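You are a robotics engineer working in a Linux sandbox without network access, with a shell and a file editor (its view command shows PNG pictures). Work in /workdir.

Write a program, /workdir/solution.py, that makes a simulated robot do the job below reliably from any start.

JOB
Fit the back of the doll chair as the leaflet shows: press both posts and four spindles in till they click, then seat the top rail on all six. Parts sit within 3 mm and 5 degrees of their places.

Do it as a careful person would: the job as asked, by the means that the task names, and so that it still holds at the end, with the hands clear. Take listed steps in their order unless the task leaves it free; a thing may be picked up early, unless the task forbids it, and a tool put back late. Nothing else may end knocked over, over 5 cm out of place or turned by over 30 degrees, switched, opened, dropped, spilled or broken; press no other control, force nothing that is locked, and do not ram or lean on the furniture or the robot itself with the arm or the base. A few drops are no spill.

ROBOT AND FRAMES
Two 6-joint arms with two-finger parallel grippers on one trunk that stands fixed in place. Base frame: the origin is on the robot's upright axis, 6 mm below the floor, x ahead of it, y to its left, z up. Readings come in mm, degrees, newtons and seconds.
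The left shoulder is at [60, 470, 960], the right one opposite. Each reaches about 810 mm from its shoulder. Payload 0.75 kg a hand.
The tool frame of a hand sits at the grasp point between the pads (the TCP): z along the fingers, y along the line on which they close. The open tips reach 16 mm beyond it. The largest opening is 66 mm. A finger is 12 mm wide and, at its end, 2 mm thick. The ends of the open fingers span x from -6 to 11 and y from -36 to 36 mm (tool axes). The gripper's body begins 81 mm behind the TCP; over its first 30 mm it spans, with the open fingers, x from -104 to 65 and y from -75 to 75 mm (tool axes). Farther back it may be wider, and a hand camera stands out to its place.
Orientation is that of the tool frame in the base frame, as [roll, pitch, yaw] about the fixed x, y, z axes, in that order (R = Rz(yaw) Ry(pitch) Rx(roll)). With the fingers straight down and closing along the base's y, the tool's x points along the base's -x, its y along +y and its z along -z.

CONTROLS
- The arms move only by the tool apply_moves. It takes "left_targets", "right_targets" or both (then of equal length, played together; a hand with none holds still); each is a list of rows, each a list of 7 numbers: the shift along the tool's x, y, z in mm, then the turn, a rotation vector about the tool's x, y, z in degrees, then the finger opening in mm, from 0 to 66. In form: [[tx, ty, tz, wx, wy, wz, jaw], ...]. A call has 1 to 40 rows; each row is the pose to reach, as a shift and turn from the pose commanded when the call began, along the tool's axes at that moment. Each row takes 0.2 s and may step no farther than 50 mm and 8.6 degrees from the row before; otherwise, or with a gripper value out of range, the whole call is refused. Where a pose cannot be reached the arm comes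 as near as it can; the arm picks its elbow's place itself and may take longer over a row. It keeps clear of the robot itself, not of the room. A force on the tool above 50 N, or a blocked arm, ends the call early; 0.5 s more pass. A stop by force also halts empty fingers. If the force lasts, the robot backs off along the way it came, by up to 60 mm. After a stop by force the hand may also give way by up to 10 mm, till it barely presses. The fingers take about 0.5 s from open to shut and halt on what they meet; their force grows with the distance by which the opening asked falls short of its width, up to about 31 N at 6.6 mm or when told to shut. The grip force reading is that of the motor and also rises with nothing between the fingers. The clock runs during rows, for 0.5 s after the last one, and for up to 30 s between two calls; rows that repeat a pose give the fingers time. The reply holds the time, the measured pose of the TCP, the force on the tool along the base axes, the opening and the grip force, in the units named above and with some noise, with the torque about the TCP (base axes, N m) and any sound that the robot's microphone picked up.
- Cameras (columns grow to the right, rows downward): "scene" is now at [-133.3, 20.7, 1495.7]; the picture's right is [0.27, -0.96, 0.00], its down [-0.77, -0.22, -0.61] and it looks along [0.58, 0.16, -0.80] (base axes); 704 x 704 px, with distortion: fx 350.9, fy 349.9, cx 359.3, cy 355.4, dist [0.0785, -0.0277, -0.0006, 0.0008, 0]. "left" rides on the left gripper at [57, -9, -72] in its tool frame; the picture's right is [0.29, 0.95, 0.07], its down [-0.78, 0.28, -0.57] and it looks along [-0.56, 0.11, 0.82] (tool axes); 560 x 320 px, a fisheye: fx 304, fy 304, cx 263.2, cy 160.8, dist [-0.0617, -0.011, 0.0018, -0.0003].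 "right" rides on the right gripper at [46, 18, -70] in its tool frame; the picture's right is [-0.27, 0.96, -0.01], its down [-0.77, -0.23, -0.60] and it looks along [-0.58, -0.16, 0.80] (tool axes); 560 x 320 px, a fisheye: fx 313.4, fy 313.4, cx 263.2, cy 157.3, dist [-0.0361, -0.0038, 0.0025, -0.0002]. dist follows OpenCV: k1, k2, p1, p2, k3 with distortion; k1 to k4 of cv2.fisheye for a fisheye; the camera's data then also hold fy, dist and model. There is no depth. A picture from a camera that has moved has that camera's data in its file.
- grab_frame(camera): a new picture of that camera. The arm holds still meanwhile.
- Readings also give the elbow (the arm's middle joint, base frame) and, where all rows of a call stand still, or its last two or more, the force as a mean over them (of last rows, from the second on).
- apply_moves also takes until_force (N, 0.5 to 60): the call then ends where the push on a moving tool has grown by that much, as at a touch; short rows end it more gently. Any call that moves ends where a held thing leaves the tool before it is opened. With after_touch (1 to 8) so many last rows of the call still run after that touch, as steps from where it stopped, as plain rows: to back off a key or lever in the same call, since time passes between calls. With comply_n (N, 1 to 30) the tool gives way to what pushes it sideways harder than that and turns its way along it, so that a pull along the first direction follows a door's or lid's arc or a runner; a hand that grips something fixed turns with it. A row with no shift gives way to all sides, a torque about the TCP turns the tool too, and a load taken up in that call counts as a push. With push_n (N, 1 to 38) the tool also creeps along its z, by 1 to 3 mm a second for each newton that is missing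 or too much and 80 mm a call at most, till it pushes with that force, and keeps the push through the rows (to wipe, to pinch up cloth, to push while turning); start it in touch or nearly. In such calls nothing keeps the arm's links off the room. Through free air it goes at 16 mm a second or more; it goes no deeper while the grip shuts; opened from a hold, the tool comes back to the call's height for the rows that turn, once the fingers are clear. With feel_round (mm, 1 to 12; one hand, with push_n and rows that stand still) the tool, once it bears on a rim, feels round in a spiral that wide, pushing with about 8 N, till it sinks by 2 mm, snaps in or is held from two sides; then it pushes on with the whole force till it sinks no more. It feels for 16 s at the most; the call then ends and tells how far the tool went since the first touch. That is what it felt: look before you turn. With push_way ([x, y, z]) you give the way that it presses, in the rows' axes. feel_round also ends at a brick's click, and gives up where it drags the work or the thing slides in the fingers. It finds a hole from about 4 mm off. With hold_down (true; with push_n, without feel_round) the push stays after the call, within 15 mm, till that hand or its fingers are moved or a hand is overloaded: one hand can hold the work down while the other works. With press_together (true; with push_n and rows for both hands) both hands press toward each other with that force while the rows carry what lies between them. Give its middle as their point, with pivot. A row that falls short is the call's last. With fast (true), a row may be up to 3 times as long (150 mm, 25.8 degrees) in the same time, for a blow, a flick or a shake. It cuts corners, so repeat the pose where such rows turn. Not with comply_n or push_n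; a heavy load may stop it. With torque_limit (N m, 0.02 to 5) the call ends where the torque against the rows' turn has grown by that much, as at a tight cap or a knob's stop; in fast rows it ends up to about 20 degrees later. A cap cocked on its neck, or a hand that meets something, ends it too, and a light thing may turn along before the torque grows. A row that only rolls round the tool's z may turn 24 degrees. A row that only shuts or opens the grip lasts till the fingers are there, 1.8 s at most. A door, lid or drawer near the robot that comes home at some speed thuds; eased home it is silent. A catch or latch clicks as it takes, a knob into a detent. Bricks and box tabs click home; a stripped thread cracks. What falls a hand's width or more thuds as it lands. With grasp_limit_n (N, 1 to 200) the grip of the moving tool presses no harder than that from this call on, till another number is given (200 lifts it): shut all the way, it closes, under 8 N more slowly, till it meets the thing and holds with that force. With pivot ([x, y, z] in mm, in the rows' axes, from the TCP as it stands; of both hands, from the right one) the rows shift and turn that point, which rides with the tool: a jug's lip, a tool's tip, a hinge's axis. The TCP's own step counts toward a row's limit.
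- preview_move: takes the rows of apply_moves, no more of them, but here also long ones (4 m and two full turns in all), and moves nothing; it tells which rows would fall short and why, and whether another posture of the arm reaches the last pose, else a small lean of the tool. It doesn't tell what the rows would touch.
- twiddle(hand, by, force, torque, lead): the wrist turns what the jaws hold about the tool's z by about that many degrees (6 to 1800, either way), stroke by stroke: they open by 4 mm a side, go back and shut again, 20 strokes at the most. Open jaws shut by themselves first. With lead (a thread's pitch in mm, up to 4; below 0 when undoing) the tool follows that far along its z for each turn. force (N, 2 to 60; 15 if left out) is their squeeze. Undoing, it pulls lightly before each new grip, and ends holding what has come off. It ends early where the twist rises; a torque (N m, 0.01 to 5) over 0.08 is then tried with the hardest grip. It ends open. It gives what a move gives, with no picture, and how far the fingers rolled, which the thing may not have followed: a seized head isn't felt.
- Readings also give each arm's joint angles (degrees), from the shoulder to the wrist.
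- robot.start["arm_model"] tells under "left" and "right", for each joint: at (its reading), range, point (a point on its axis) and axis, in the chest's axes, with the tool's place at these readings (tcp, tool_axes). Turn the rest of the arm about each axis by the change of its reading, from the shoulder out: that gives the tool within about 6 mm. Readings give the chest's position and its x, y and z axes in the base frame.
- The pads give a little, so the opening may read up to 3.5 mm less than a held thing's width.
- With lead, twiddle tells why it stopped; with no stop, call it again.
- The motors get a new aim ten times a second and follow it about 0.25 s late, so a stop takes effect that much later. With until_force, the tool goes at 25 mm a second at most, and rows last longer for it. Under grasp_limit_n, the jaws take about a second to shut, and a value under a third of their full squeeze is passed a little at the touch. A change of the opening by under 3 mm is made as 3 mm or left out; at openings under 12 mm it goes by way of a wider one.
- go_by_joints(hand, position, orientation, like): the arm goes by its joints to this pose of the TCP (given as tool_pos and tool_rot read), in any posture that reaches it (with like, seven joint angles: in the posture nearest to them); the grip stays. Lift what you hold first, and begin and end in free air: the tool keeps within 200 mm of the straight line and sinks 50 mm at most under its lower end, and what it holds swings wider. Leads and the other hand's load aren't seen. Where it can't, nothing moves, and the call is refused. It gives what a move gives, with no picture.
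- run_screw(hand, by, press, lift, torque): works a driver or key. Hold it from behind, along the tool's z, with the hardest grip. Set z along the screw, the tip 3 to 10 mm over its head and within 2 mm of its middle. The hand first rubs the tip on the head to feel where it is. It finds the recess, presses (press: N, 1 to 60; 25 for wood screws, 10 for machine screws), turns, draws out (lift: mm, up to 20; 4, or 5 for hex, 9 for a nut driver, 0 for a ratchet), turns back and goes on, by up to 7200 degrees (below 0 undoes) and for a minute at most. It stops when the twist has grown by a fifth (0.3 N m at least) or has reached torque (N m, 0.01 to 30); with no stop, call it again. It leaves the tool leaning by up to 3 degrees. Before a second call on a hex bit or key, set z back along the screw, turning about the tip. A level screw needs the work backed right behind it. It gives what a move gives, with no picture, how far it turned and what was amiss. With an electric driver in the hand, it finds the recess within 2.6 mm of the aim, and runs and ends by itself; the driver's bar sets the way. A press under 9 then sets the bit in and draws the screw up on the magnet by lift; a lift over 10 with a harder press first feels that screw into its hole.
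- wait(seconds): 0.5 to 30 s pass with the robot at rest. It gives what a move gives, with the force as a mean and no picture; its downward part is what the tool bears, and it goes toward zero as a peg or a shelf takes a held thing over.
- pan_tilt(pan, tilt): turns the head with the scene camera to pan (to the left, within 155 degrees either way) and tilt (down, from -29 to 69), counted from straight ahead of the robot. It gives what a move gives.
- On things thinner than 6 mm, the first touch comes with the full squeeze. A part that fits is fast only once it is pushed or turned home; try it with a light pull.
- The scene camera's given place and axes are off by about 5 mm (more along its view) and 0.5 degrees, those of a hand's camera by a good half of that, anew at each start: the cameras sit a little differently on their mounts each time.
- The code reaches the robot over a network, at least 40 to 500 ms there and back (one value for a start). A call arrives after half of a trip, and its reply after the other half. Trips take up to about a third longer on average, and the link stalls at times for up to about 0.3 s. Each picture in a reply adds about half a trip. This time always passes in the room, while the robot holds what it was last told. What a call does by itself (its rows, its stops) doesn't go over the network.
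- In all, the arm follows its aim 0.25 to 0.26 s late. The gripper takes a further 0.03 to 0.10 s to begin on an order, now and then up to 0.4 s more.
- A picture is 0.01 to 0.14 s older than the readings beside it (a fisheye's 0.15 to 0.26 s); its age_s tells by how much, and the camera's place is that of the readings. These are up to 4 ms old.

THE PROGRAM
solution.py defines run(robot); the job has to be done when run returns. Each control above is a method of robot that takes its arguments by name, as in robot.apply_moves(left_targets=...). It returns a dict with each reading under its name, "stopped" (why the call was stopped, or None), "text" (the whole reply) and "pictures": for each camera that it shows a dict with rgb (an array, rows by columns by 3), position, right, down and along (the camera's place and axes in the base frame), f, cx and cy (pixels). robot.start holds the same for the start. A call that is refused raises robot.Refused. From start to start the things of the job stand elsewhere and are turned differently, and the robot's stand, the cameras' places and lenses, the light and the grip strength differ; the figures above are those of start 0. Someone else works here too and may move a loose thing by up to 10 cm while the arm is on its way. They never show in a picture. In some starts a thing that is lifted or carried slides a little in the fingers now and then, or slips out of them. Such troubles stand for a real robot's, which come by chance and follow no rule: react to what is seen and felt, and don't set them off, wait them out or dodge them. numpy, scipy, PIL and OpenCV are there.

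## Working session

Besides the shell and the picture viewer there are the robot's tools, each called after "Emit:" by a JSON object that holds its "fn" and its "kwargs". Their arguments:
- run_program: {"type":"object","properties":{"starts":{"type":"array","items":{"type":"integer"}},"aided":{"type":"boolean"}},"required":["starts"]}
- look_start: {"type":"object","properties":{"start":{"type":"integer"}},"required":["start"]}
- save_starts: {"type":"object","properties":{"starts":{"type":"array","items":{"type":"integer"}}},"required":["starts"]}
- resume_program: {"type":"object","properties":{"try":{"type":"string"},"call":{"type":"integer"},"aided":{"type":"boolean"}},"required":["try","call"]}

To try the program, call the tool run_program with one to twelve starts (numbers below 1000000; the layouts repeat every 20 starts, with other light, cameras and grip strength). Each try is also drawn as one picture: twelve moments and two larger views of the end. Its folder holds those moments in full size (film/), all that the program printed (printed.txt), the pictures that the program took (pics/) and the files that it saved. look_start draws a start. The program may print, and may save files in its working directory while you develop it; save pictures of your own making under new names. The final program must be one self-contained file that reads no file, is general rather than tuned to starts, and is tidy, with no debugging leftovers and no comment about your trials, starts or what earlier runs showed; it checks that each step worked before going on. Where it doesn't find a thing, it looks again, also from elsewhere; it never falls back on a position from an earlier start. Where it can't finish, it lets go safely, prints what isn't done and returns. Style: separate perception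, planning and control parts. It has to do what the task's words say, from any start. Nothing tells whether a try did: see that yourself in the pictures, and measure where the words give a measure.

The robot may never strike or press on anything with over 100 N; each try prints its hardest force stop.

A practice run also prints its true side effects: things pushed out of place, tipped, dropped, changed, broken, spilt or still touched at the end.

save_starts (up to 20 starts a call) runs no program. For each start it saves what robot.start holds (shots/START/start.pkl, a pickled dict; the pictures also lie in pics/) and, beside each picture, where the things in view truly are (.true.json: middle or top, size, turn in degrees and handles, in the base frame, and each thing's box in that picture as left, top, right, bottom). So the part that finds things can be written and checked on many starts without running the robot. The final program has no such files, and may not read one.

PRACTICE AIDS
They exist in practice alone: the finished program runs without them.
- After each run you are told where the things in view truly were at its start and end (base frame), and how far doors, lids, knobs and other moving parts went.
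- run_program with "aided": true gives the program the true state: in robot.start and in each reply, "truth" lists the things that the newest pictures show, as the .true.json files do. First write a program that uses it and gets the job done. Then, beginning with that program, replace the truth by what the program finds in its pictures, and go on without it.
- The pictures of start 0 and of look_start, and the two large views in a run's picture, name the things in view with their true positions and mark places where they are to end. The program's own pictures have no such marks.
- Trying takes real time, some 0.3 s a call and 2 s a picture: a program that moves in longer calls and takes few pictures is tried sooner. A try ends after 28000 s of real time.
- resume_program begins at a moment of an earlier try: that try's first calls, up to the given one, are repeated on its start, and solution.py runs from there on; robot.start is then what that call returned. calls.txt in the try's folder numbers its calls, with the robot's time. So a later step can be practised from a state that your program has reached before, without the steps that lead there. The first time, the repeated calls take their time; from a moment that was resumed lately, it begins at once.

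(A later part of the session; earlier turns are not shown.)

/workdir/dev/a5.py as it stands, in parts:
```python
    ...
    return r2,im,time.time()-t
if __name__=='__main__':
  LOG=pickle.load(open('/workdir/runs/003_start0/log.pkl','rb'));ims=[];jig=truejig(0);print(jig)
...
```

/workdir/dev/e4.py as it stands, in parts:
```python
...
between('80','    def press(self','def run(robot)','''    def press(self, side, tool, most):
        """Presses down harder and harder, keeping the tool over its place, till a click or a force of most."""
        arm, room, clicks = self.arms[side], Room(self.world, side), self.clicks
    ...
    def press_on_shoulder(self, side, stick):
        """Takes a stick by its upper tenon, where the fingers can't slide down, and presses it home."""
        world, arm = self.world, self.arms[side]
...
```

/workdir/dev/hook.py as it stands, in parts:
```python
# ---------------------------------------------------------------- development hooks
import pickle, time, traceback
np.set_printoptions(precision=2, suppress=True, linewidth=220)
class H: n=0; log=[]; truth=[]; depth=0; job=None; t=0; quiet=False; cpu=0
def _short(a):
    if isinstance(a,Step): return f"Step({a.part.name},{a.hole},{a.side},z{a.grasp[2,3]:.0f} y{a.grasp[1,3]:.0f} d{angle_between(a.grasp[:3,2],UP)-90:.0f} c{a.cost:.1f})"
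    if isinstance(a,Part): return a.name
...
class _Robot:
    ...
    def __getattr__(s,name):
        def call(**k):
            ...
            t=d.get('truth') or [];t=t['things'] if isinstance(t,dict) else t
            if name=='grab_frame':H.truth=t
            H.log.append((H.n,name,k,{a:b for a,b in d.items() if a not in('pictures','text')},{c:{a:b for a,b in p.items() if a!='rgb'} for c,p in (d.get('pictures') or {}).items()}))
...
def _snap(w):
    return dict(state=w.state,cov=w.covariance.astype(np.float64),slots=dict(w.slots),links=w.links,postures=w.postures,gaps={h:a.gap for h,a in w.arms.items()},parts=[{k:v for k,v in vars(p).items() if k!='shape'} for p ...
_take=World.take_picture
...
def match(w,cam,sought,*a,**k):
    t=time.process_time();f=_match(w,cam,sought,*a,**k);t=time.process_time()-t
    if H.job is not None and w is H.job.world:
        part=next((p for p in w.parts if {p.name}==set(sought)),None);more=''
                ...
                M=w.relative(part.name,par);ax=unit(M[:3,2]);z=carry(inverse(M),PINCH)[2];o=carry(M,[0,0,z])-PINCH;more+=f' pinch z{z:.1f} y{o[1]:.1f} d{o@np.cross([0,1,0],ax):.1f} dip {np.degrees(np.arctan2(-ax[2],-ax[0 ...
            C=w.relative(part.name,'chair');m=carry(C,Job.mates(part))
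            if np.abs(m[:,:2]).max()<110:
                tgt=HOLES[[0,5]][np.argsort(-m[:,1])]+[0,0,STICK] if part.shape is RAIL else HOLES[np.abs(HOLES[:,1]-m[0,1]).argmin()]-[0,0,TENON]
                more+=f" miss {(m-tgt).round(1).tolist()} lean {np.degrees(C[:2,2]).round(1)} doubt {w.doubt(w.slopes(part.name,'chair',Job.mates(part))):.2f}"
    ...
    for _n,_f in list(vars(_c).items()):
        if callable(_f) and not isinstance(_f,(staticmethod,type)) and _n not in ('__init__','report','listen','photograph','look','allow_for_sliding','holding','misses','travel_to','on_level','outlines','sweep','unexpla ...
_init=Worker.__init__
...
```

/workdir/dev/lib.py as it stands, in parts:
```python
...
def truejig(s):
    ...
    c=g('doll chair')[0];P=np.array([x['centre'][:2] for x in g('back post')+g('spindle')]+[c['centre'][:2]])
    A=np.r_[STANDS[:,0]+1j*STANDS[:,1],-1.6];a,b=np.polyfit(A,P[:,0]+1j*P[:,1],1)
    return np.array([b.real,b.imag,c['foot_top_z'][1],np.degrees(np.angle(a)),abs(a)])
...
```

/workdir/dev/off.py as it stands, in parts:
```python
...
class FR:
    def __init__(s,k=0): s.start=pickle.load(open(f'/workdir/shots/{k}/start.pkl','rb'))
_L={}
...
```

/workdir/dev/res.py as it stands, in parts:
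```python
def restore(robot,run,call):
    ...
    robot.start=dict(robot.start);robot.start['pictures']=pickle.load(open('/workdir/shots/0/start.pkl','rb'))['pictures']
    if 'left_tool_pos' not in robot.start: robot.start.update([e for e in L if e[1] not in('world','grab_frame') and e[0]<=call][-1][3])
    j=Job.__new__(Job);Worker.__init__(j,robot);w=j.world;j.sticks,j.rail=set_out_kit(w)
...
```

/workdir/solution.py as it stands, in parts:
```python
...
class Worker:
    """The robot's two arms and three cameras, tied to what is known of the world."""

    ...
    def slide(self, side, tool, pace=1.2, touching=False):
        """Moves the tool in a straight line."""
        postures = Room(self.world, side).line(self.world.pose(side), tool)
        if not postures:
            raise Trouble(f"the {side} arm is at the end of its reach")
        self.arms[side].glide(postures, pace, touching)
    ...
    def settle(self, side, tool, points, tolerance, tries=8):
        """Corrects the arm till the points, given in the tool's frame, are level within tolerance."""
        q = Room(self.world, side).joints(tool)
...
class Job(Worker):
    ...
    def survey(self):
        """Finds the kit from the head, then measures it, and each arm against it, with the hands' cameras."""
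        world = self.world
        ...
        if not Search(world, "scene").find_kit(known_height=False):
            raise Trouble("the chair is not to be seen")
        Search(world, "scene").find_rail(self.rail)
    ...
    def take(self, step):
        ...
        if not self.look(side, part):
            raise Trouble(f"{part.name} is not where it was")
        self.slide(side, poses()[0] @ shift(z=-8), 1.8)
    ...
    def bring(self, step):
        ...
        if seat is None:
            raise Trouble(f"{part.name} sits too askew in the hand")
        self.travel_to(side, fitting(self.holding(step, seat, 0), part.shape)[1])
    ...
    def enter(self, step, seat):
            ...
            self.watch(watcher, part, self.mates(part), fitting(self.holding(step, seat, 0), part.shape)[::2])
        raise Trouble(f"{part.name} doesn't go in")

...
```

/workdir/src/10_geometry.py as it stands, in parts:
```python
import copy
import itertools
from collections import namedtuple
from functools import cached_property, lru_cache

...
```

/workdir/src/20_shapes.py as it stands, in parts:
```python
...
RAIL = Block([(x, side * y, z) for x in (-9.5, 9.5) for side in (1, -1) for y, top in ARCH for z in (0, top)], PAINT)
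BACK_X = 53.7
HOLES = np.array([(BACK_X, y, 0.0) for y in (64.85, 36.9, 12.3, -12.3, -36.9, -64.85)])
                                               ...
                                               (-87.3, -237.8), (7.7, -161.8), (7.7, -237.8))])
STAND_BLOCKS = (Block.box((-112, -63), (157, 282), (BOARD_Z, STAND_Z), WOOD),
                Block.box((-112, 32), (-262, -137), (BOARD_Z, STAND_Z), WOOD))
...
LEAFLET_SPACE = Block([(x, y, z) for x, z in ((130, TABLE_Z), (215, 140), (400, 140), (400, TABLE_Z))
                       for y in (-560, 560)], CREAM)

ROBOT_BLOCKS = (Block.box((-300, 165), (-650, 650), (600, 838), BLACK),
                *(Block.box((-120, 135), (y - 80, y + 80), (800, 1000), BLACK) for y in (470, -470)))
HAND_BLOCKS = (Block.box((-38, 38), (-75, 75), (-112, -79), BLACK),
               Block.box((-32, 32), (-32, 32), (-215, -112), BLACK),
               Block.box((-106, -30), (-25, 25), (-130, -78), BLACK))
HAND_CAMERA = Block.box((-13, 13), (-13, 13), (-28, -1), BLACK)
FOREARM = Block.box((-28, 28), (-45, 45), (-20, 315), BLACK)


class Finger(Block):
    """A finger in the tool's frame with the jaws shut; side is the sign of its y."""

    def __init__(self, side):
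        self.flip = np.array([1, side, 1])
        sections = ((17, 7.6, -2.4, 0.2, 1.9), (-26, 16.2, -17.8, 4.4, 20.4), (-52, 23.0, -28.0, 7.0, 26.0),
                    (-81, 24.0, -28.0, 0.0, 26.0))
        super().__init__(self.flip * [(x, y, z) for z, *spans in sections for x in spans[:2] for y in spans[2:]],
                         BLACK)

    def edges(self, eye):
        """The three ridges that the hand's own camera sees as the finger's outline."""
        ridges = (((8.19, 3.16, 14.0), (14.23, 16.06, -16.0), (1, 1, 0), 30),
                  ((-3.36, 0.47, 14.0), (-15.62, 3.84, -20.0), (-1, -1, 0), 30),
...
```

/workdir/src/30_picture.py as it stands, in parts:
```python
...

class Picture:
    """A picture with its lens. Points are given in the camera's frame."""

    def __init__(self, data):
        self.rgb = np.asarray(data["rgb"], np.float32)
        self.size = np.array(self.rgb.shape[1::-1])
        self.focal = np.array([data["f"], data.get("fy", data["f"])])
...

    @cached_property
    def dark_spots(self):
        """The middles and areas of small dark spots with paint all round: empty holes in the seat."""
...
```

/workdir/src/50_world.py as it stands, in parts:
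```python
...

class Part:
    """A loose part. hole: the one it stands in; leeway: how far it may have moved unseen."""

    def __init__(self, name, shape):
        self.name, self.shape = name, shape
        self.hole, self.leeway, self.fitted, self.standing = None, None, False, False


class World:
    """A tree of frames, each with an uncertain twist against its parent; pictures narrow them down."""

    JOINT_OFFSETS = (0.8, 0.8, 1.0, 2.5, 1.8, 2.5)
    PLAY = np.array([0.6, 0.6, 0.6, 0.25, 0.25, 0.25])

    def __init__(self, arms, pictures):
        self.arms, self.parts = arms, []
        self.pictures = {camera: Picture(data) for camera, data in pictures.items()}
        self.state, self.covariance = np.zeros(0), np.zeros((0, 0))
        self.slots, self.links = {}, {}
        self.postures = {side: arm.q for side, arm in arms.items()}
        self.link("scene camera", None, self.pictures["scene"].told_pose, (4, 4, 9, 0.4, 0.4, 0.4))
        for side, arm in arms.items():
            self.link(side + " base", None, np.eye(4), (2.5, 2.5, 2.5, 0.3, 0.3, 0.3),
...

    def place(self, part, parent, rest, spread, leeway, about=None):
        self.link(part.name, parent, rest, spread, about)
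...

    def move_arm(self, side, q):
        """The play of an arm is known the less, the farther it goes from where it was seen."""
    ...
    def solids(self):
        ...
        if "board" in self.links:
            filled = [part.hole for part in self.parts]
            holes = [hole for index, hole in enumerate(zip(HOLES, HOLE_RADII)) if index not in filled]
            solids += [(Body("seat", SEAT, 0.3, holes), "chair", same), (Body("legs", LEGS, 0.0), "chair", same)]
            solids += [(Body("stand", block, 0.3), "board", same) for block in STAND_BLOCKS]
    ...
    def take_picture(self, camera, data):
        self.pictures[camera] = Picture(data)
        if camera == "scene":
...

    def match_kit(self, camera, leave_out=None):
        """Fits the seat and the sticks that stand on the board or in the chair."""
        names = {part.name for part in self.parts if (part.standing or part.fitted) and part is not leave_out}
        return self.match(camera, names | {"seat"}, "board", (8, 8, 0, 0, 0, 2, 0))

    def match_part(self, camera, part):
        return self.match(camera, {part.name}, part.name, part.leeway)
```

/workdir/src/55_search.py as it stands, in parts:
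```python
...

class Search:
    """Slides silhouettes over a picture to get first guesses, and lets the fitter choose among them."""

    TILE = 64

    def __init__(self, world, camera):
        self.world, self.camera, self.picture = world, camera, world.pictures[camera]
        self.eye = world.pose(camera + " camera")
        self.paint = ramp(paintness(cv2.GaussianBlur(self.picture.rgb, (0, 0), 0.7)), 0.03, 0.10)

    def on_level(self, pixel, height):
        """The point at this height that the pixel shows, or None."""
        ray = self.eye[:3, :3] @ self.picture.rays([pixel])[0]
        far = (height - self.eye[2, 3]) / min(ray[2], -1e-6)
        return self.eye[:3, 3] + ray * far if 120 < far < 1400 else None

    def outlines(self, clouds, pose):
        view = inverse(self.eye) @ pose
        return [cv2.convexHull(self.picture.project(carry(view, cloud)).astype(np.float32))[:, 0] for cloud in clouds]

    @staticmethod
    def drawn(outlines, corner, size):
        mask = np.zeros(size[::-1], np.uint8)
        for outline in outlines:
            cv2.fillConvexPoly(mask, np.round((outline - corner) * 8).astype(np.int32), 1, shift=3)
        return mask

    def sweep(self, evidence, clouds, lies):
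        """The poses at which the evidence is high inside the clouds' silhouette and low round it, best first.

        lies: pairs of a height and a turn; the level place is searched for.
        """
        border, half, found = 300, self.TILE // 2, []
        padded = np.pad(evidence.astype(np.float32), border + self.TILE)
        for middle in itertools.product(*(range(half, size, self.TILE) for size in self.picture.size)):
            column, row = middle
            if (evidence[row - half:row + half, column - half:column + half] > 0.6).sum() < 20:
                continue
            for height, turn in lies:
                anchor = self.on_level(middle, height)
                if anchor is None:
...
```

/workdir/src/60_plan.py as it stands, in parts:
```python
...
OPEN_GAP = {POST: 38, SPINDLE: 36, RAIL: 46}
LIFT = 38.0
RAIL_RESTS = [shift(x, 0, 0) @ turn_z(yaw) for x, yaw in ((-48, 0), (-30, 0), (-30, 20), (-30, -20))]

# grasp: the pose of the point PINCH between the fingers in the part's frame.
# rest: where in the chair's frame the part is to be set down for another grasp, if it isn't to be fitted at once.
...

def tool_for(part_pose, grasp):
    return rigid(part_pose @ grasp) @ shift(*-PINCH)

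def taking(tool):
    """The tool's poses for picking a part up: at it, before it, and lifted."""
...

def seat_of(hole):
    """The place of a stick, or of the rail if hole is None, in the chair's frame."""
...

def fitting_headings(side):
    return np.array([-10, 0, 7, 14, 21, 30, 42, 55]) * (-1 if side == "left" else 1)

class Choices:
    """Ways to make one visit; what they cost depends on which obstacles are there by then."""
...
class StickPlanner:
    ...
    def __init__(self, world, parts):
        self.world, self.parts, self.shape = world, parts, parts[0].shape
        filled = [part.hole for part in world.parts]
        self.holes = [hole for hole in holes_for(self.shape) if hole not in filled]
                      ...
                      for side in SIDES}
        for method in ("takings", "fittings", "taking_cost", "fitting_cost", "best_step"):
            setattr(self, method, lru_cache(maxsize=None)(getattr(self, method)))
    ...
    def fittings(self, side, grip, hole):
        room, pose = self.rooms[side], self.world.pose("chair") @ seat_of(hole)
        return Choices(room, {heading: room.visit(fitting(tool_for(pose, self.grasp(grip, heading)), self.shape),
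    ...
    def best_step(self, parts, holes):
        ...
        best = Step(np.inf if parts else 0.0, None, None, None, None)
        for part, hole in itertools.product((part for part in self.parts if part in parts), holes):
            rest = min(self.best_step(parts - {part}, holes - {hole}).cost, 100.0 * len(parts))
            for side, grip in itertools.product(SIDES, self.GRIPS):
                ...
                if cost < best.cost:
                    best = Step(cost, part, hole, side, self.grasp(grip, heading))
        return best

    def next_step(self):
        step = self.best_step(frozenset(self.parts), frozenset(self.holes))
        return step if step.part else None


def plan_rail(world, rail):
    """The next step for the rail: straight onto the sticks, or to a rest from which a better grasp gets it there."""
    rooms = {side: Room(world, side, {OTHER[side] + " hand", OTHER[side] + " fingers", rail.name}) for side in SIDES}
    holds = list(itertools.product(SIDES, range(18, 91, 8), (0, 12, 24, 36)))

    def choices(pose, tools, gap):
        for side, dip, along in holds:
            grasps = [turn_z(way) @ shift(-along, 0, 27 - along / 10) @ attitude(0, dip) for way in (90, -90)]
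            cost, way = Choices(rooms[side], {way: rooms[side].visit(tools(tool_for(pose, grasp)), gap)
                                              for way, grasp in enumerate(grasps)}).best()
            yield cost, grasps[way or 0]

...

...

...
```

View /workdir/v/a.png

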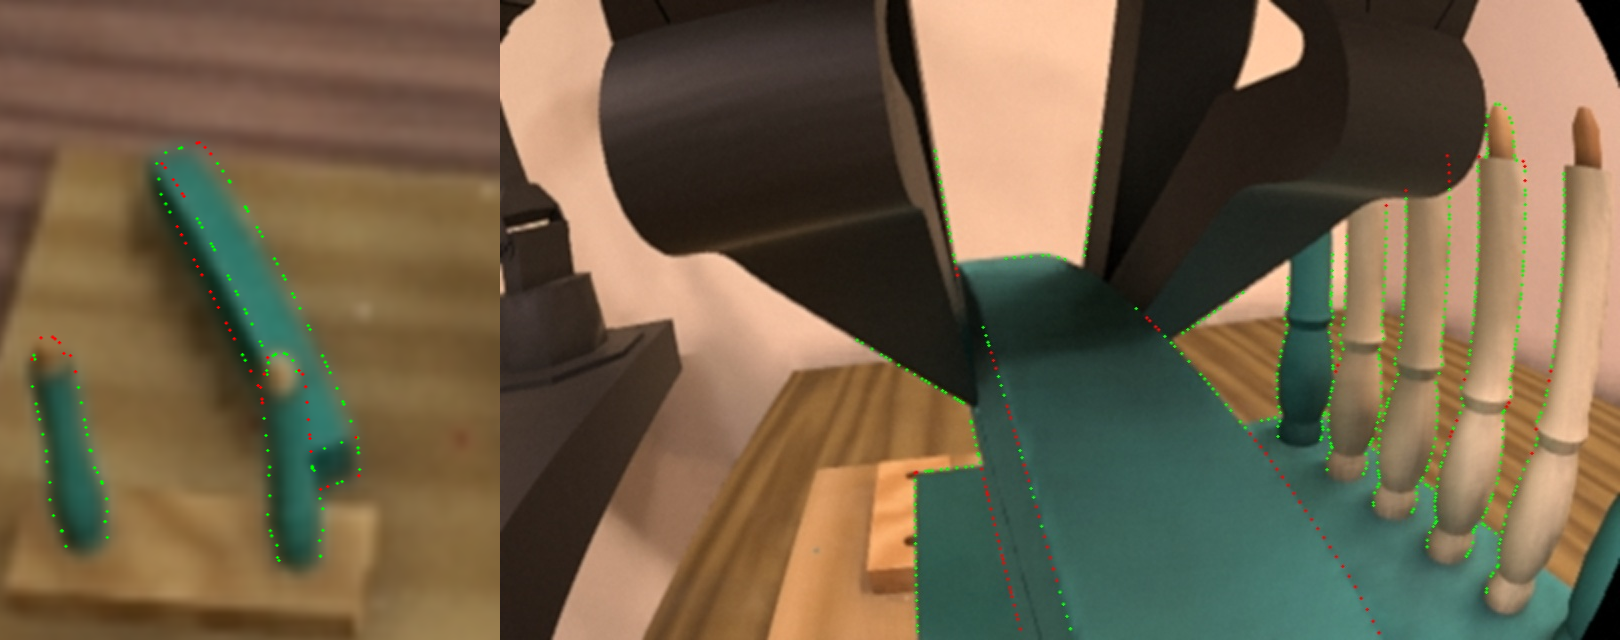

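```bash
cd /workdir && cat > dev/jumps.py <<'E'
import sys,re,glob,numpy as np
for d in sorted(glob.glob(f'/workdir/runs/{sys.argv[1]}*')):
    last=None;o=[]
    for l in open(d+'/trace.txt'):
        if '> take' in l:last=None
        m=re.search(r'#(\d+) (\w)\w+ (\w+ \w+) fit.* pinch z(\S+) y(\S+) d(\S+) dip (\S+) (\S+)',l)
        if m:
            v=np.array(m.groups()[3:],float)
            if last is not None and (np.abs(v-last)>[2,1.5,2,3.5,3]).any():o.append(f'#{m[1]}{m[2]} {m[3]} {(v-last).round(1)}')
            last=v
    print(d[-10:],*o)
E
python dev/jumps.py '01[12]'; dev/show.sh 012_start5010 200 | awk '/fit_part Step.spindle 2/,/> press/' | grep -v "gap 6[56]" | tail -52
```

```text
011_start1
11_start10
11_start11 #143r spindle 2 [-0.4  0.  -0.9 -4.9 -0.1] #145r spindle 2 [ 0.9  0.3  0.9  5.4 -2.4] #238r top rail [-0.2 -0.1 -2.4  0.3 -0.1]
11_start13 #24r post 1 [ 2.7  0.  -1.3  1.9 -0.4]
11_start14
011_start2 #71r post 2 [-0.8  0.   0.7 -5.6  1.3]
011_start3 #24r post 2 [ 2.1  0.1 -0.4  2.5  0.5]
011_start4
011_start6
011_start7 #25r post 1 [ 2.5 -0.  -0.7  0.7  0.2]
011_start8
011_start9 #89l spindle 1 [ 2.1  0.  -0.1  0.6 -0.1]
start10018 #26r post 1 [ 0.3 -0.1  0.5 -7.4  1.6] #29r post 1 [ 2.  -0.1 -1.   7.1 -4.3]
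_start1005 #24r post 2 [ 2.4 -0.4 -3.9  4.4 -0.4] #26r post 2 [-1.8 -0.1  2.4 -2.  -0.2]
start11019 #27r post 1 [ 2.8  0.1 -1.5  1.3  0.3]
start12013 #158r spindle 4 [-1.6  0.1  0.2 -4.7  2. ] #160l spindle 4 [ 2.7  0.  -0.2  4.3 -0.9] #269l spindle 3 [2.3 0.  0.5 0.9 2.6]
_start2012 #304l top rail [ 1.   0.3 -4.4  1.3 -0.8] #326r top rail [ 0.5 -0.2  5.3  0.1  0.5]
_start3001 #289l top rail [ 2.2  0.  -2.1  0.9  0.1] #293r top rail [ 0.   0.   2.3 -0.6 -0.1]
_start4009 #84r post 2 [-1.7  0.1  0.4 -4.1 -1.9]
_start5010
_start6004 #43r post 1 [ 0.3  0.   0.8 -4.  -0.2] #45l post 1 [-3.3  0.   0.3 -0.9 -2.1] #227r spindle 2 [ 0.9  0.1  1.6  3.9 -0.1] #229r spindle 2 [-0.7 -0.  -1.4 -8.4  2.3] #231r spindle 2 [ 1.   0.  -0.3  4.9 -2.1] #242r spindle 2 [ 0.   0.2  1.1  2.7 -3.2] #246r spindle 2 [ 0.5  0.2  0.7  2.4 -3. ] #255l spindle 2 [-1.2 -0.9 -3.4 -7.5 10.3]
_start7015 #26r post 1 [ 2.9  0.  -0.3  1.  -0.4]
_start8016 #266l top rail [ 5.6  0.2 -1.   1.5 -0.1] #270r top rail [-0.2 -0.1  2.3 -0.8 -0.1]
_start9017
> bring Step(spindle 2,2,right,z72 y0 d46 c17.3) [#111 t271]
#112 r 21 t 277.2 F [-8.3, -12.7, -1.4] gap 11.6 z 971.7  
#113 right spindle 2 fit 76/77 s0.3  pinch z70.1 y-0.1 d-0.0 dip 45.5 -0.8 miss [[-46.8, 8.3, 31.7]] lean [0.6 0.6] doubt 0.80 (0.0s)
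#114 r 21 t 282.9 F [-12.8, -18.0, -2.0] gap 11.6 z 961.3  
#115 right spindle 2 fit 75/76 s0.4  pinch z70.0 y-0.1 d-0.0 dip 45.5 -0.7 miss [[0.3, -0.4, 20.9]] lean [-0.1 -0.1] doubt 0.68 (0.0s)
> watch left spindle 2 [[0.0, 0.0, -11.6]] .. [#115 t283]
#118 left spindle 2 fit 53/60 s4.3  pinch z70.3 y-0.0 d-0.5 dip 46.4 -0.6 miss [[1.2, 0.2, 20.5]] lean [-0.9 -0.6] doubt 0.34 (0.1s)
= [53.7 12.3  0. ]
> enter Step(spindle 2,2,right,z72 y0 d46 c17.3) [53.7 12.3  0. ] [#118 t291]
#119 r 5 t 293.7 F [-11.6, -18.9, -2.5] gap 11.6 z 955.8  
#120 r 2 t 295.0 F [-1.3, -2.5, 1.5] gap 11.6 z 955.4  
#121 r 2 t 296.2 F [-5.1, -10.5, 0.3] gap 11.6 z 951.6  
#122 r 2 t 297.4 F [-6.5, -9.1, -4.1] gap 11.6 z 955.2  
#123 r 2 t 298.6 F [5.3, 9.7, 0.9] gap 11.6 z 954.9  
#124 r 2 t 299.9 F [-3.0, -5.5, -4.6] gap 11.6 z 954.7  
#125 r 2 t 301.1 F [3.7, 5.7, -1.9] gap 11.6 z 955.7  
#126 left spindle 2 fit 50/59 s2.2  pinch z70.4 y-0.0 d-0.4 dip 46.7 -0.5 miss [[0.0, 0.9, 14.7]] lean [-0.1 -0.3] doubt 0.40 (0.1s)
#127 r 7 t 304.5 F [5.8, 7.9, 10.0] gap 11.6 z 953.4  
#128 left spindle 2 fit 40/45 s1.0  pinch z70.8 y-0.0 d-0.5 dip 45.3 -0.4 miss [[2.7, 2.6, 12.0]] lean [-0.1 -0. ] doubt 0.79 (0.1s)
#129 r 3 t 307.3 F [-2.0, -3.4, -6.0] gap 11.6 z 957.0  
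#130 right spindle 2 fit 75/76 s1.4  pinch z70.2 y0.0 d-0.2 dip 44.6 -0.0 miss [[2.9, 1.2, 16.3]] lean [0.1 0.9] doubt 0.86 (0.0s)
> watch left spindle 2 [[0.0, 0.0, -11.6]] .. [#130 t307]
#132 left spindle 2 fit 52/52 s1.3  pinch z70.5 y0.0 d-0.2 dip 45.0 0.0 miss [[3.2, 1.5, 16.0]] lean [-0.1  0.7] doubt 0.35 (0.1s)
#133 r 9 t 316.2 F [12.6, 20.9, -0.8] gap 11.6 z 950.2  
#134 r 2 t 317.5 F [11.9, 19.7, -1.4] gap 11.6 z 952.5  
#135 r 2 t 318.7 F [8.7, 13.6, -2.6] gap 11.6 z 953.0  
#136 r 2 t 319.9 F [8.7, 13.6, -2.8] gap 11.6 z 953.0  
#137 r 2 t 321.2 F [15.1, 20.9, -1.0] gap 11.6 z 954.3  
#138 left spindle 2 fit 56/61 s0.8  pinch z70.6 y0.0 d-0.2 dip 45.0 -0.0 miss [[0.1, -0.7, 13.2]] lean [0. 0.] doubt 0.41 (0.1s)
#139 r 7 t 324.2 F [0.8, 1.5, 6.5] gap 11.6 z 951.7  
#140 left spindle 2 fit 54/56 s0.4  pinch z70.6 y0.0 d-0.4 dip 44.4 -0.0 miss [[0.6, 0.2, 10.7]] lean [ 0.  -0.1] doubt 0.87 (0.1s)
#141 r 5 t 326.9 F [4.6, 8.7, -4.9] gap 11.6 z 957.9  
#142 right spindle 2 fit 72/74 s0.7  pinch z70.0 y0.0 d-0.2 dip 43.9 -0.2 miss [[-0.5, -0.4, 17.5]] lean [ 0.4 -0. ] doubt 0.86 (0.0s)
> watch left spindle 2 [[0.0, 0.0, -11.6]] .. [#142 t327]
#144 left spindle 2 fit 45/52 s2.0  pinch z70.4 y0.0 d-0.2 dip 44.4 -0.1 miss [[0.0, -0.1, 17.1]] lean [ 0.  -0.3] doubt 0.42 (0.1s)
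#145 r 5 t 336.0 F [-8.6, -12.2, -1.3] gap 11.6 z 958.0  
#146 r 2 t 337.3 F [-5.3, -8.4, 2.1] gap 11.6 z 956.6  
#147 r 2 t 338.6 F [-2.9, -5.5, 0.8] gap 11.6 z 956.3  
#148 r 2 t 339.8 F [-1.3, -3.9, 3.0] gap 11.6 z 955.5  
#149 left spindle 2 fit 35/43 s1.2  pinch z70.5 y0.0 d-0.1 dip 44.3 -0.1 miss [[1.0, 0.5, 14.6]] lean [-0.1  0. ] doubt 0.41 (0.1s)
#150 r 7 t 343.2 F [8.2, 13.3, 11.7] gap 11.6 z 953.0  
#151 left spindle 2 fit 35/38 s2.9  pinch z70.8 y0.1 d-0.2 dip 41.2 -0.1 miss [[2.3, 1.1, 11.8]] lean [0.8 1.1] doubt 0.72 (0.1s)
#152 r 3 t 345.8 F [4.8, 10.1, -3.3] gap 11.6 z 956.4  
#153 right spindle 2 fit 74/77 s0.8  pinch z70.2 y0.1 d0.1 dip 41.0 0.0 miss [[2.3, 0.7, 15.9]] lean [0.9 1.5] doubt 1.04 (0.0s)
> watch left spindle 2 [[0.0, 0.0, -11.6]] .. [#153 t346]
#155 left spindle 2 fit 55/57 s1.5  pinch z70.4 y0.0 d0.3 dip 41.1 -0.0 miss [[2.7, 0.7, 15.5]] lean [0.8 1.5] doubt 0.36 (0.0s)
#156 r 11 t 356.2 F [13.1, 20.4, -0.4] gap 11.6 z 954.5  
#157 r 2 t 357.5 F [12.3, 18.1, -1.6] gap 11.6 z 954.3  
#158 left spindle 2 fit 70/78 s1.8  pinch z70.5 y0.0 d0.1 dip 41.2 -0.0 miss [[-1.4, -0.2, 13.5]] lean [ 0.  -0.3] doubt 0.43 (0.1s)
#159 r 5 t 360.1 F [1.9, 3.6, 5.6] gap 11.6 z 944.9  
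#160 left spindle 2 fit 65/69 s1.0  pinch z70.7 y-0.0 d0.0 dip 40.9 0.1 miss [[-0.6, -0.0, 3.9]] lean [-0.2  0. ] doubt 0.89 (0.1s)
> press right [462.4  85.6 941.8] 11 [#160 t360]
```

```bash
cd /workdir/dev && cat > c8.py <<'E'
from off import *
ims=[];lab=[]
for r in sorted(glob.glob('/workdir/runs/012*')):
    im=cv2.imread(r+'/p003.png');run=os.path.basename(r);n=pics(run)[2][0];j,w,cam=at(run,n);w.take_picture('scene',picdata(run,3)[1])
    pic=w.pictures['scene'];P=ramp(paintness(pic.rgb),.03,.1)
    uv=pic.project(carry(w.relative('board','scene camera'),[(230,y,-20) for y in range(-400,401,10)])).astype(int)
    wh=cv2.blur((im.min(2)>np.percentile(im.min(2)[uv[:,1],uv[:,0]],90)*.75).astype(np.float32),(90,20))
    u,v=uv[wh[uv[:,1],uv[:,0]].argmax()];ims.append(cv2.resize(im[v-75:v+55,u-85:u+85],None,fx=2.2,fy=2.2,interpolation=cv2.INTER_CUBIC));lab.append(run[9:])
cv2.imwrite('/workdir/v/a.png',tile(ims,4,lab))
E
python c8.py
```

```text
(no output)
```

View /workdir/v/a.png

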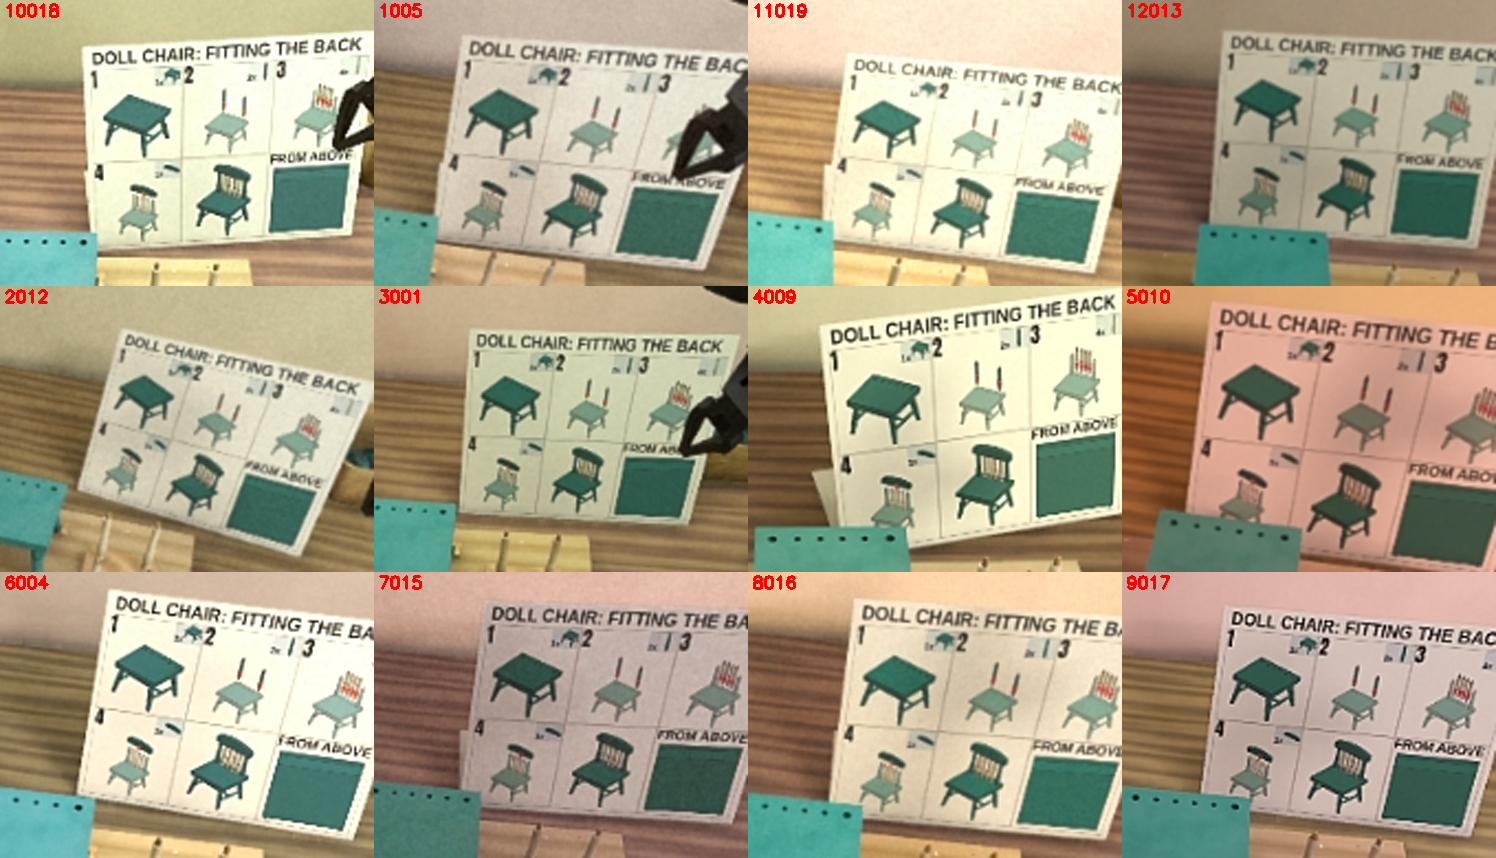

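```bash
cd /workdir/dev && cat > c9.py <<'E'
from off import *
def col(w,cam,frame,pts):
    pic=w.pictures[cam];P=carry(w.relative(frame,cam+' camera') if frame else inverse(w.pose(cam+' camera')),pts);ok=pic.covers(P)
    return np.median(pic.colours(pic.project(P[ok])[None])[0],0) if ok.any() else np.full(3,np.nan)
for r in sorted(glob.glob('/workdir/runs/01[12]*')):
    run=os.path.basename(r);ps=pics(run)
    if len(ps)<5:continue
    o=[]
    for k in range(3):
        n,cam=ps[k];j,w,_=at(run,ps[1 if k==0 else k][0]);w.take_picture(cam,picdata(run,n)[1])
        seat=col(w,cam,'chair',[(x,y,0) for x in (-40,-20,0,20) for y in (-50,-20,20,50)]);side=col(w,cam,'chair',[(-72.7,y,-8) for y in range(-60,61,10)])
        board=col(w,cam,'board',[(x,y,BOARD_Z) for x in (-140,-120,60,90) for y in (-290,-130,-110,110,130)]);sp=col(w,cam,'board',[s+[0,0,z] for s in STANDS[2:] for z in (18,25,60,80)])
        if cam=='scene':g=col(w,cam,None,[(x,y,836) for x in range(-50,140,20) for y in range(-300,301,30)])
        else:g=col(w,cam,cam,[(x,s*(33+y),z) for s in(1,-1) for x,y,z in [(4,3,0),(4,5,-10),(5,8,-20),(10,10,-20),(10,12,-30),(15,15,-30),(15,15,-40),(8,6,-5)]])
        k_=g.mean()/g
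        o.append(f"{cam[0]} g{g.mean():3.0f} {g[0]/g[1]:.2f} {g[2]/g[1]:.2f} "+' '.join(f'{100*paintness(c):3.0f}' for c in (seat,side,board,sp))+' >'+' '.join(f'{100*paintness(c*k_):3.0f}' for c in (seat,side,board,sp)))
    print(run[9:].rjust(5),' | '.join(o))
E
python c9.py 2>&1 | grep -v Warn
```

```text
    1 s g 65 1.00 0.98  27  27 -10  -9 > 27  27 -10  -9 | r g 36 1.15 0.80  25  19  -8 nan > 34  28   2 nan | l g 44 1.17 0.82  19  19  10 -12 > 29  29  19  -2
   10 s g 51 0.98 0.93  33  32 -13 -12 > 34  33 -13 -12 | r g 30 1.18 0.87  31  29 -11 -12 > 39  38  -2  -3 | l g 42 1.04 0.90  30 -10  -7 -10 > 33  -7  -4  -6
   11 s g 58 1.10 1.00  32  30 -20 -18 > 35  33 -15 -14 | r g 33 1.16 0.74  26   5  26 -12 > 36  15  36  -1 | l g 36 1.15 0.80  24  22 -13  -8 > 33  32  -4   1
   13 s g 51 1.05 0.96  29  28 -15 -16 > 31  30 -12 -13 | r g 37 1.20 0.68  29  29 -13 -17 > 42  42   1  -4 | l g 28 1.15 0.74  29  31 -13 -11 > 39  40  -3  -1
   14 s g 61 1.09 0.99  29  27 -18 -17 > 32  30 -14 -13 | r g 40 1.01 0.72  31   4  -4  -5 > 36   9   1   0 | l g 37 1.26 0.89  22 -22 -16 -12 > 33 -10  -4  -1
    2 s g 49 1.10 1.04  20  19 -13 -13 > 23  22  -9  -9 | r g 29 1.28 0.82  20 -14  -4 -13 > 34   0  11   1 | l g 43 1.17 0.93  20 -11  -3  -8 > 28  -3   6  -0
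    3 s g 53 0.98 0.90  23  23  -9  -9 > 23  23  -9  -9 | r g 31 1.11 0.81  25  25  -2  -7 > 32  32   6   1 | l g 39 1.04 0.86  28  28   6 -10 > 32  32  10  -7
    6 s g 78 0.97 1.02  29  28 -11 -10 > 28  27 -13 -12 | r g 41 1.13 0.77  21  17  -9 -12 > 30  26   0  -3 | l g 34 1.19 0.81  20  21 -11  -7 > 31  32   0   4
    7 s g 70 1.02 1.06  24  23 -10 -10 > 23  23 -10 -10 | r g 46 0.99 0.77  26  26  -4  -4 > 30  30  -0  -1 | l g 44 1.15 0.78  18  14  -7   1 > 28  23   3  11
    8 s g 66 0.97 0.98  28  28 -12 -11 > 27  27 -13 -12 | r g 37 1.21 0.76  24  18  -7  -7 > 36  30   6   6 | l g 46 1.21 0.94  23  12  -9 -16 > 32  21   0  -7
    9 s g 58 1.01 1.05  30  30 -12 -13 > 30  30 -12 -13 | r g 35 1.09 0.75  31  32  -6  -6 > 39  38   2   2 | l g 35 1.16 0.82  24  25 -12 -10 > 34  35  -2  -0
10018 s g 78 1.00 0.94  24  24 -10 -11 > 25  25  -9 -10 | r g 37 1.07 0.83  26  -9  -6 nan > 31  -4  -1 nan | l g 42 1.04 0.85  24  27  -3  -8 > 29  31   2  -4
 1005 s g 66 1.03 0.96  24  23 -14 -13 > 26  25 -12 -11 | r g 40 1.28 0.77  22  22 -11 -13 > 37  36   5   3 | l g 47 1.24 0.94  23   5 -11 -12 > 33  16   0  -2
11019 s g 81 1.01 0.95  27  27 -15 -15 > 28  28 -14 -14 | r g 45 1.20 0.77  29  28  -7 -10 > 40  39   5   3 | l g 34 1.17 0.82  29  16 -16   8 > 38  25  -6  17
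12013 s g 50 1.03 0.96  37  34 -14 -16 > 38  36 -12 -14 | r g 42 1.14 0.75  36  34 -13 -13 > 45  42  -3  -3 | l g 42 1.05 0.95  33   9   4  -9 > 36  12   7  -6
 2012 s g 60 1.01 0.98  28  22 -12  -8 > 29  23 -11  -7 | r g 48 1.11 0.84  28 -14  -9  -9 > 34  -7  -1  -1 | l g 43 1.06 0.89  32  33   9  -9 > 36  37  13  -4
 3001 s g 60 0.99 0.90  29  31 -12 -14 > 30  32 -11 -13 | r g 32 1.07 0.82  27  17  -5 nan > 33  23   2 nan | l g 34 1.23 0.87  26  27  13 -16 > 36  37  24  -5
 4009 s g 58 0.99 0.89  23  21 -13 -12 > 25  22 -12 -11 | r g 39 1.28 0.73  24  25 -13 -12 > 39  39   3   5 | l g 40 1.09 0.84  24  24  -5 -11 > 30  30   2  -4
 5010 s g 57 1.35 0.92  12  10 -25 -24 > 26  23 -10  -9 | r g 49 1.06 0.83  24  26  -9  -5 > 29  31  -4   0 | l g 38 1.07 0.72  20  20  11 -15 > 28  28  19  -8
 6004 s g 75 1.05 0.97  28  27 -14 -13 > 30  29 -11 -11 | r g 36 1.15 0.81  33 -19  24 nan > 41 -10  32 nan | l g 43 1.02 0.96  31 -12  -5   1 > 32 -11  -3   2
 7015 s g 52 1.11 1.02  21  18 -16 -15 > 25  22 -12 -11 | r g 52 1.13 0.86  24  23  -9 -13 > 31  31  -1  -5 | l g 39 1.05 0.74  24  26  -4  -8 > 31  32   3  -2
 8016 s g 65 1.05 0.97  35  31 -18 -17 > 37  34 -16 -14 | r g 38 1.04 0.85  34  36   2  -9 > 38  40   6  -5 | l g 40 1.07 0.81  28  27   4 -13 > 34  33  10  -7
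 9017 s g 61 1.08 1.03  27  26 -17 -16 > 30  29 -14 -13 | r g 44 1.11 0.74  29 -17 -12 -15 > 38  -8  -3  -7 | l g 42 1.16 0.81  29  29 -10  -8 > 38  37  -0   1
```

```bash
cd /workdir/dev && ls ../runs/012_start5010/pics | head -5; ls ../runs/012_start5010/pics | wc -l; du -sh ../runs; df -h /workdir | tail -1; cat > c10.py <<'E'
exec(open('c9.py').read().split('for r in')[0])
R=[]
for r in sorted(glob.glob('/workdir/runs/01[12]*')):
    run=os.path.basename(r);ps=pics(run)
    if len(ps)<5:continue
    for k in range(3):
        n,cam=ps[k];j,w,_=at(run,ps[1 if k==0 else k][0]);w.take_picture(cam,picdata(run,n)[1])
        if k:w.match_kit(cam)
        seat=col(w,cam,'chair',[(x,y,0) for x in (-40,-20,0,20) for y in (-50,-20,20,50)]);sp=col(w,cam,'board',[s+[0,0,z] for s in STANDS[2:] for z in (18,25,60,80)])
        f=glob.glob(r+f'/pics/000_{cam}.*g')[0];im=cv2.blur(cv2.imread(f)[...,::-1].astype(np.float32),(5,5)).reshape(-1,3);L=im.mean(1);a,b=np.percentile(L,[8,28]);g=np.median(im[(L>a)&(L<b)]/L[(L>a)&(L<b),None],0)
        R.append([k>0,*g,paintness(seat),paintness(sp),paintness(seat/g),paintness(sp/g)])
R=np.array(R)
for k in (0,1):
    A=R[R[:,0]==k,1:];print(np.nanmean(A,0),np.nanstd(A,0),np.nanmin(A,0),np.nanmax(A,0),sep='\n');print()
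E
python c10.py 2>&1 | grep -v Warn
```

```text
000_left.json
000_left.png
000_right.json
000_right.png
000_scene.json
172
1.7G	../runs
/dev/vda        252G  3.2G   78G   4% /
[ 1.08  1.    0.91  0.27 -0.14  0.31 -0.09]
[0.05 0.03 0.04 0.05 0.04 0.04 0.02]
[ 1.03  0.93  0.77  0.12 -0.24  0.24 -0.13]
[ 1.3   1.05  0.98  0.37 -0.08  0.41 -0.06]

[ 1.14  1.01  0.85  0.26 -0.11  0.34 -0.04]
[0.05 0.03 0.04 0.04 0.04 0.04 0.03]
[ 1.04  0.96  0.76  0.18 -0.18  0.26 -0.09]
[ 1.24  1.09  0.94  0.36 -0.05  0.44  0.04]
```

```bash
cd /workdir && cp -r src src_v012 && cd dev && cat > e5.py <<'E'
from ed import *
# ---- shapes: places
between('20','BACK_X =','STAND_BLOCKS','''BACK_X, POST_Y = 53.7, 64.85
BOARD_Z, STAND_Z = -107.3, -90.3
''')
sub('20','''                       for y in (-560, 560)], CREAM)
''','''                       for y in (-560, 560)], CREAM)
SUPPORTS = (SEAT, *STAND_BLOCKS, BOARD, TABLE)

# How a shape can rest on a level top, with its middle over the origin.
LIES = {RAIL: (np.eye(4), shift(-19, 0, 9.5) @ turn_y(90)),
        **{stick: (shift(-STICK / 2, 0, stick.shaft_radius + 3.1) @ turn_y(91.9),) for stick in (POST, SPINDLE)}}


class Place:
    """A place for a shape, in the chair's frame. final: whether the leaflet wants a part there."""

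    def __init__(self, shape, pose, final=False):
        self.shape, self.pose, self.final = shape, pose, final


HOLES = ([Place(POST, shift(BACK_X, y), final=True) for y in (POST_Y, -POST_Y)]
         + [Place(SPINDLE, shift(BACK_X, y), final=True) for y in (36.9, 12.3, -12.3, -36.9)])
CREST = Place(RAIL, shift(BACK_X, 0, STICK), final=True)
STANDS = ([Place(POST, shift(-87.3, y, STAND_Z)) for y in (257.5, 181.4)]
          + [Place(SPINDLE, shift(x, y, STAND_Z)) for x in (-87.3, 7.7) for y in (-161.8, -237.8)])
RAIL_RESTS = [Place(RAIL, shift(x, y) @ turn_z(yaw))
              for x, y, yaw in ((-48, 0, 0), (-30, 0, 0), (-30, 0, 20), (-30, 0, -20), (-35, 58, 0), (-35, -58, 0),
                                (-48, 40, 90), (-48, -40, 90), (-45, 55, 45), (-45, -55, -45))]
''')
# ---- picture
sub('30','''class Picture:''','''def white_balance(rgb):
    """Gains for a camera's colours that give the robot's own dark parts their usual warm grey."""
    pixels = cv2.blur(np.asarray(rgb, np.float32), (5, 5)).reshape(-1, 3) + 1
    light = pixels.mean(axis=1)
    low, high = np.percentile(light, (8, 28))
    tint = np.median((pixels / light[:, None])[(light >= low) & (light <= high)], axis=0)
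    return np.clip(np.array([1.1, 1.0, 0.9], np.float32) / tint, 0.75, 1.3)


class Picture:''')
sub('30','''    def __init__(self, data):
        self.rgb = np.asarray(data["rgb"], np.float32)
''','''    def __init__(self, data, gains):
        self.rgb = np.asarray(data["rgb"], np.float32) * gains
''')
sub('30','''    @cached_property
    def dark_spots''','''    def likeness(self, kind):
        """For each pixel, from 0 to 1: how much it looks like paint, or like a thin cream thing."""
        smooth = cv2.GaussianBlur(self.rgb, (0, 0), 0.7)
        if kind == PAINT:
            return ramp(paintness(smooth), 0.03, 0.10)
        white, width = smooth.min(axis=2), 45 if self.fisheye else 11
        ground = cv2.morphologyEx(white, cv2.MORPH_OPEN, np.ones((width, width), np.uint8))
        return ramp(white / (ground + 1), 1.15, 1.35) * ramp(white, 50, 80) * (paintness(smooth) < 0.05)

    @cached_property
    def dark_spots''')
# ---- world
between('50','class Part:','class World','''class Part:
    """A part of the kit.

    place: the one it is in, if any; leeway: how far it may have moved unseen;
    measured: whether its pose is known well enough for a grasp.
    """

    def __init__(self, name, shape):
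        self.name, self.shape = name, shape
        self.place, self.leeway, self.measured, self.fitted = None, None, False, False

    @property
    def mates(self):
        """The points of the part that have to meet their counterparts."""
        return np.array([(0, POST_Y, 0), (0, -POST_Y, 0)] if self.shape is RAIL else [(0, 0, -TENON)])

    @property
    def middle(self):
        return UP * (ARCH[0, 1] if self.shape is RAIL else STICK) / 2


''')
sub('50','''        self.pictures = {camera: Picture(data) for camera, data in pictures.items()}
''','''        self.gains = {camera: white_balance(data["rgb"]) for camera, data in pictures.items()}
        self.pictures = {camera: Picture(data, self.gains[camera]) for camera, data in pictures.items()}
''')
sub('50','self.pictures[camera] = Picture(data)','self.pictures[camera] = Picture(data, self.gains[camera])')
between('50','    def place(self','    def move_arm','''    def put(self, part, parent, rest, spread, about=None):
        self.link(part.name, parent, rest, spread, about)
        if part not in self.parts:
            self.parts = self.parts + [part]

    def put_in_hand(self, part, side, pinch):
        self.put(part, side, self.relative(part.name, side), (0.8, 1.0, 0.8, 1.0, 1.0, 1.0), about=shift(*pinch))
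        part.place, part.leeway = None, (5, 0.5, 5, 3, 10, 3)

    def put_in_place(self, part, place, pose, height_spread=0.3):
        play = 2.0 if place in RAIL_RESTS else 0.25
        self.put(part, "board" if place in STANDS else "chair", pose, (play, play, height_spread, 0.3, 0.3, play))
        part.place, part.leeway, part.measured = place, (1 + 4 * play, 1 + 4 * play, 4, 3, 3, 4 * play), True

    def lose(self, part):
        self.parts = [other for other in self.parts if other is not part]
        part.place, part.measured, part.fitted = None, False, False

    def free_places(self, shape, places):
        taken = [part.place for part in self.parts]
        return [place for place in places if place.shape is shape and place not in taken]

    def fixed_parts(self):
        """The parts that ride with the board."""
        return [part for part in self.parts if part.fitted or part.place in STANDS]

''')
sub('50','''            filled = [part.hole for part in self.parts]
            holes = [hole for index, hole in enumerate(zip(HOLES, HOLE_RADII)) if index not in filled]
''','''            holes = [(hole.pose[:3, 3], shape.tenon_radius + 0.2)
                     for shape in (POST, SPINDLE) for hole in self.free_places(shape, HOLES)]
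''')
between('50','    def match_kit','    def match_part','''    def match_kit(self, camera, leave_out=None):
        """Fits the seat and the parts that ride with it."""
        names = {part.name for part in self.fixed_parts() if part is not leave_out}
        return self.match(camera, names | {"seat"}, "board", (8, 8, 0, 0, 0, 2, 0))

''')
# ---- search
between('55','class Search:',None,'''class Search:
    """Slides silhouettes over a picture to get first guesses, and lets the fitter choose among them."""

    TILE, BORDER = 64, 300

    def __init__(self, world, camera):
        self.world, self.camera, self.picture = world, camera, world.pictures[camera]
        self.eye, self.board = world.pose(camera + " camera"), world.pose("board")
        self.size = sized(np.linalg.norm(self.board[:3, 0]))

    def on_level(self, pixel, height):
        """The point at this height that the pixel shows, or None."""
        ray = self.eye[:3, :3] @ self.picture.rays([pixel])[0]
        far = (height - self.eye[2, 3]) / min(ray[2], -1e-6)
        return self.eye[:3, 3] + ray * far if 120 < far < 1400 else None

    def outlines(self, clouds, pose):
        view = inverse(self.eye) @ pose
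        return [cv2.convexHull(self.picture.project(carry(view, cloud)).astype(np.float32))[:, 0] for cloud in clouds]

    @staticmethod
    def drawn(outlines, corner, size):
        mask = np.zeros(size[::-1], np.uint8)
        for outline in outlines:
            cv2.fillConvexPoly(mask, np.round((outline - corner) * 8).astype(np.int32), 1, shift=3)
        return mask

    def slide(self, padded, outlines, reach):
        """Shifts a silhouette by up to reach pixels till the likeness is high inside it and low round it.

        Gives the difference between the two, and the shift.
        """
        corners = np.vstack(outlines).astype(int)
        low, high = corners.min(axis=0) - 5, corners.max(axis=0) + 6
        (left, top), (right, bottom) = low + self.BORDER - reach, high + self.BORDER + reach
        if min(left, top, padded.shape[1] - right, padded.shape[0] - bottom) < 0:
            return 0.0, np.zeros(2)
        mask = self.drawn(outlines, low, high - low)
        ring = cv2.dilate(mask, np.ones((9, 9), np.uint8)) - mask
        template = (mask / mask.sum() - ring / ring.sum()).astype(np.float32)
        _, score, _, best = cv2.minMaxLoc(cv2.matchTemplate(padded[top:bottom, left:right], template, cv2.TM_CCORR))
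        return score, np.subtract(best, reach)

    def sweep(self, likeness, clouds, lies, plausible=lambda point, margin: True):
        """Scores and poses for the clouds. lies: pairs of a height and a turn; the level place is searched for."""
        half, padded, found = self.TILE // 2, np.pad(likeness.astype(np.float32), self.BORDER), []
        for column, row in itertools.product(*(range(half, size + half, self.TILE) for size in self.picture.size)):
            if (likeness[row - half:row + half, column - half:column + half] > 0.6).sum() < 20:
                continue
            anchors = {height: self.on_level((column, row), height) for height in dict(lies)}
            anchors = {height: at for height, at in anchors.items() if at is not None and plausible(at, 110)}
            for height, turn in lies:
                if height in anchors:
                    score, moved = self.slide(padded, self.outlines(clouds, shift(*anchors[height]) @ turn), half)
                    anchor = self.on_level(moved + (column, row), height) if score > 0.25 else None
                    if anchor is not None and plausible(anchor, 15):
                        found.append((score, shift(*anchor) @ turn))
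        return found

    @staticmethod
    def best_of(found):
        found = sorted(found, key=lambda entry: -entry[0])
        return [guess for score, guess in found[:6] if score > max(0.25, 0.8 * found[0][0])]

    def choose(self, trials, sought):
        """Fits each supposed world and takes over the best one. Gives its number, or None."""
        fits = {number: fit for number, trial in enumerate(trials) if (fit := trial.match(self.camera, sought))}
        best = max(fits, key=lambda number: fits[number].merit, default=None)
        if best is not None:
            vars(self.world).update(vars(trials[best]))
        return best

    def find_kit(self, known_height):
        """Finds the board by the seat and the parts that ride with it. Tells whether it did."""
        world, parts = self.world, self.world.fixed_parts()
        clouds = [SEAT.corners] + [carry(world.relative(part.name, "board"), part.shape.wire(40))
                                   for part in parts if part.shape.kind == PAINT]
        heights = [self.board[2, 3]] if known_height else range(740, 1000, 25)
        lies = [(height, turn_z(yaw) @ self.size) for height in heights for yaw in range(-48, 49, 6)]
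        trials = []
        for pose in self.best_of(self.sweep(self.picture.likeness(PAINT), clouds, lies)):
            trials.append(copy.copy(world))
            trials[-1].link("board", None, pose, (5, 5, 0.5, 0, 0, 3, 0.002))
            if not known_height:
                trials[-1].loosen_along("board", (*50 * unit(carry(inverse(pose), self.eye[:3, 3])), 0, 0, 0, 0))
        found = self.choose(trials, {part.name for part in parts} | {"seat"}) is not None
        if found and not known_height:  # one picture can't tell a larger kit from a nearer one
            world.loosen_along("board", 0.02 * np.r_[-carry(inverse(world.pose("board")), self.eye[:3, 3]), 0, 0, 0, 1])
        return found

    def unexplained(self, part):
        """The likeness of the picture to the part, damped where other known things are."""
        world, likeness = self.world, self.picture.likeness(part.shape.kind)
        outlines = [self.outlines([body.shape.wire(40)], world.pose(frame) @ place)[0]
                    for body, frame, place in world.solids()
                    if body.name != part.name and body.shape.kind == part.shape.kind]
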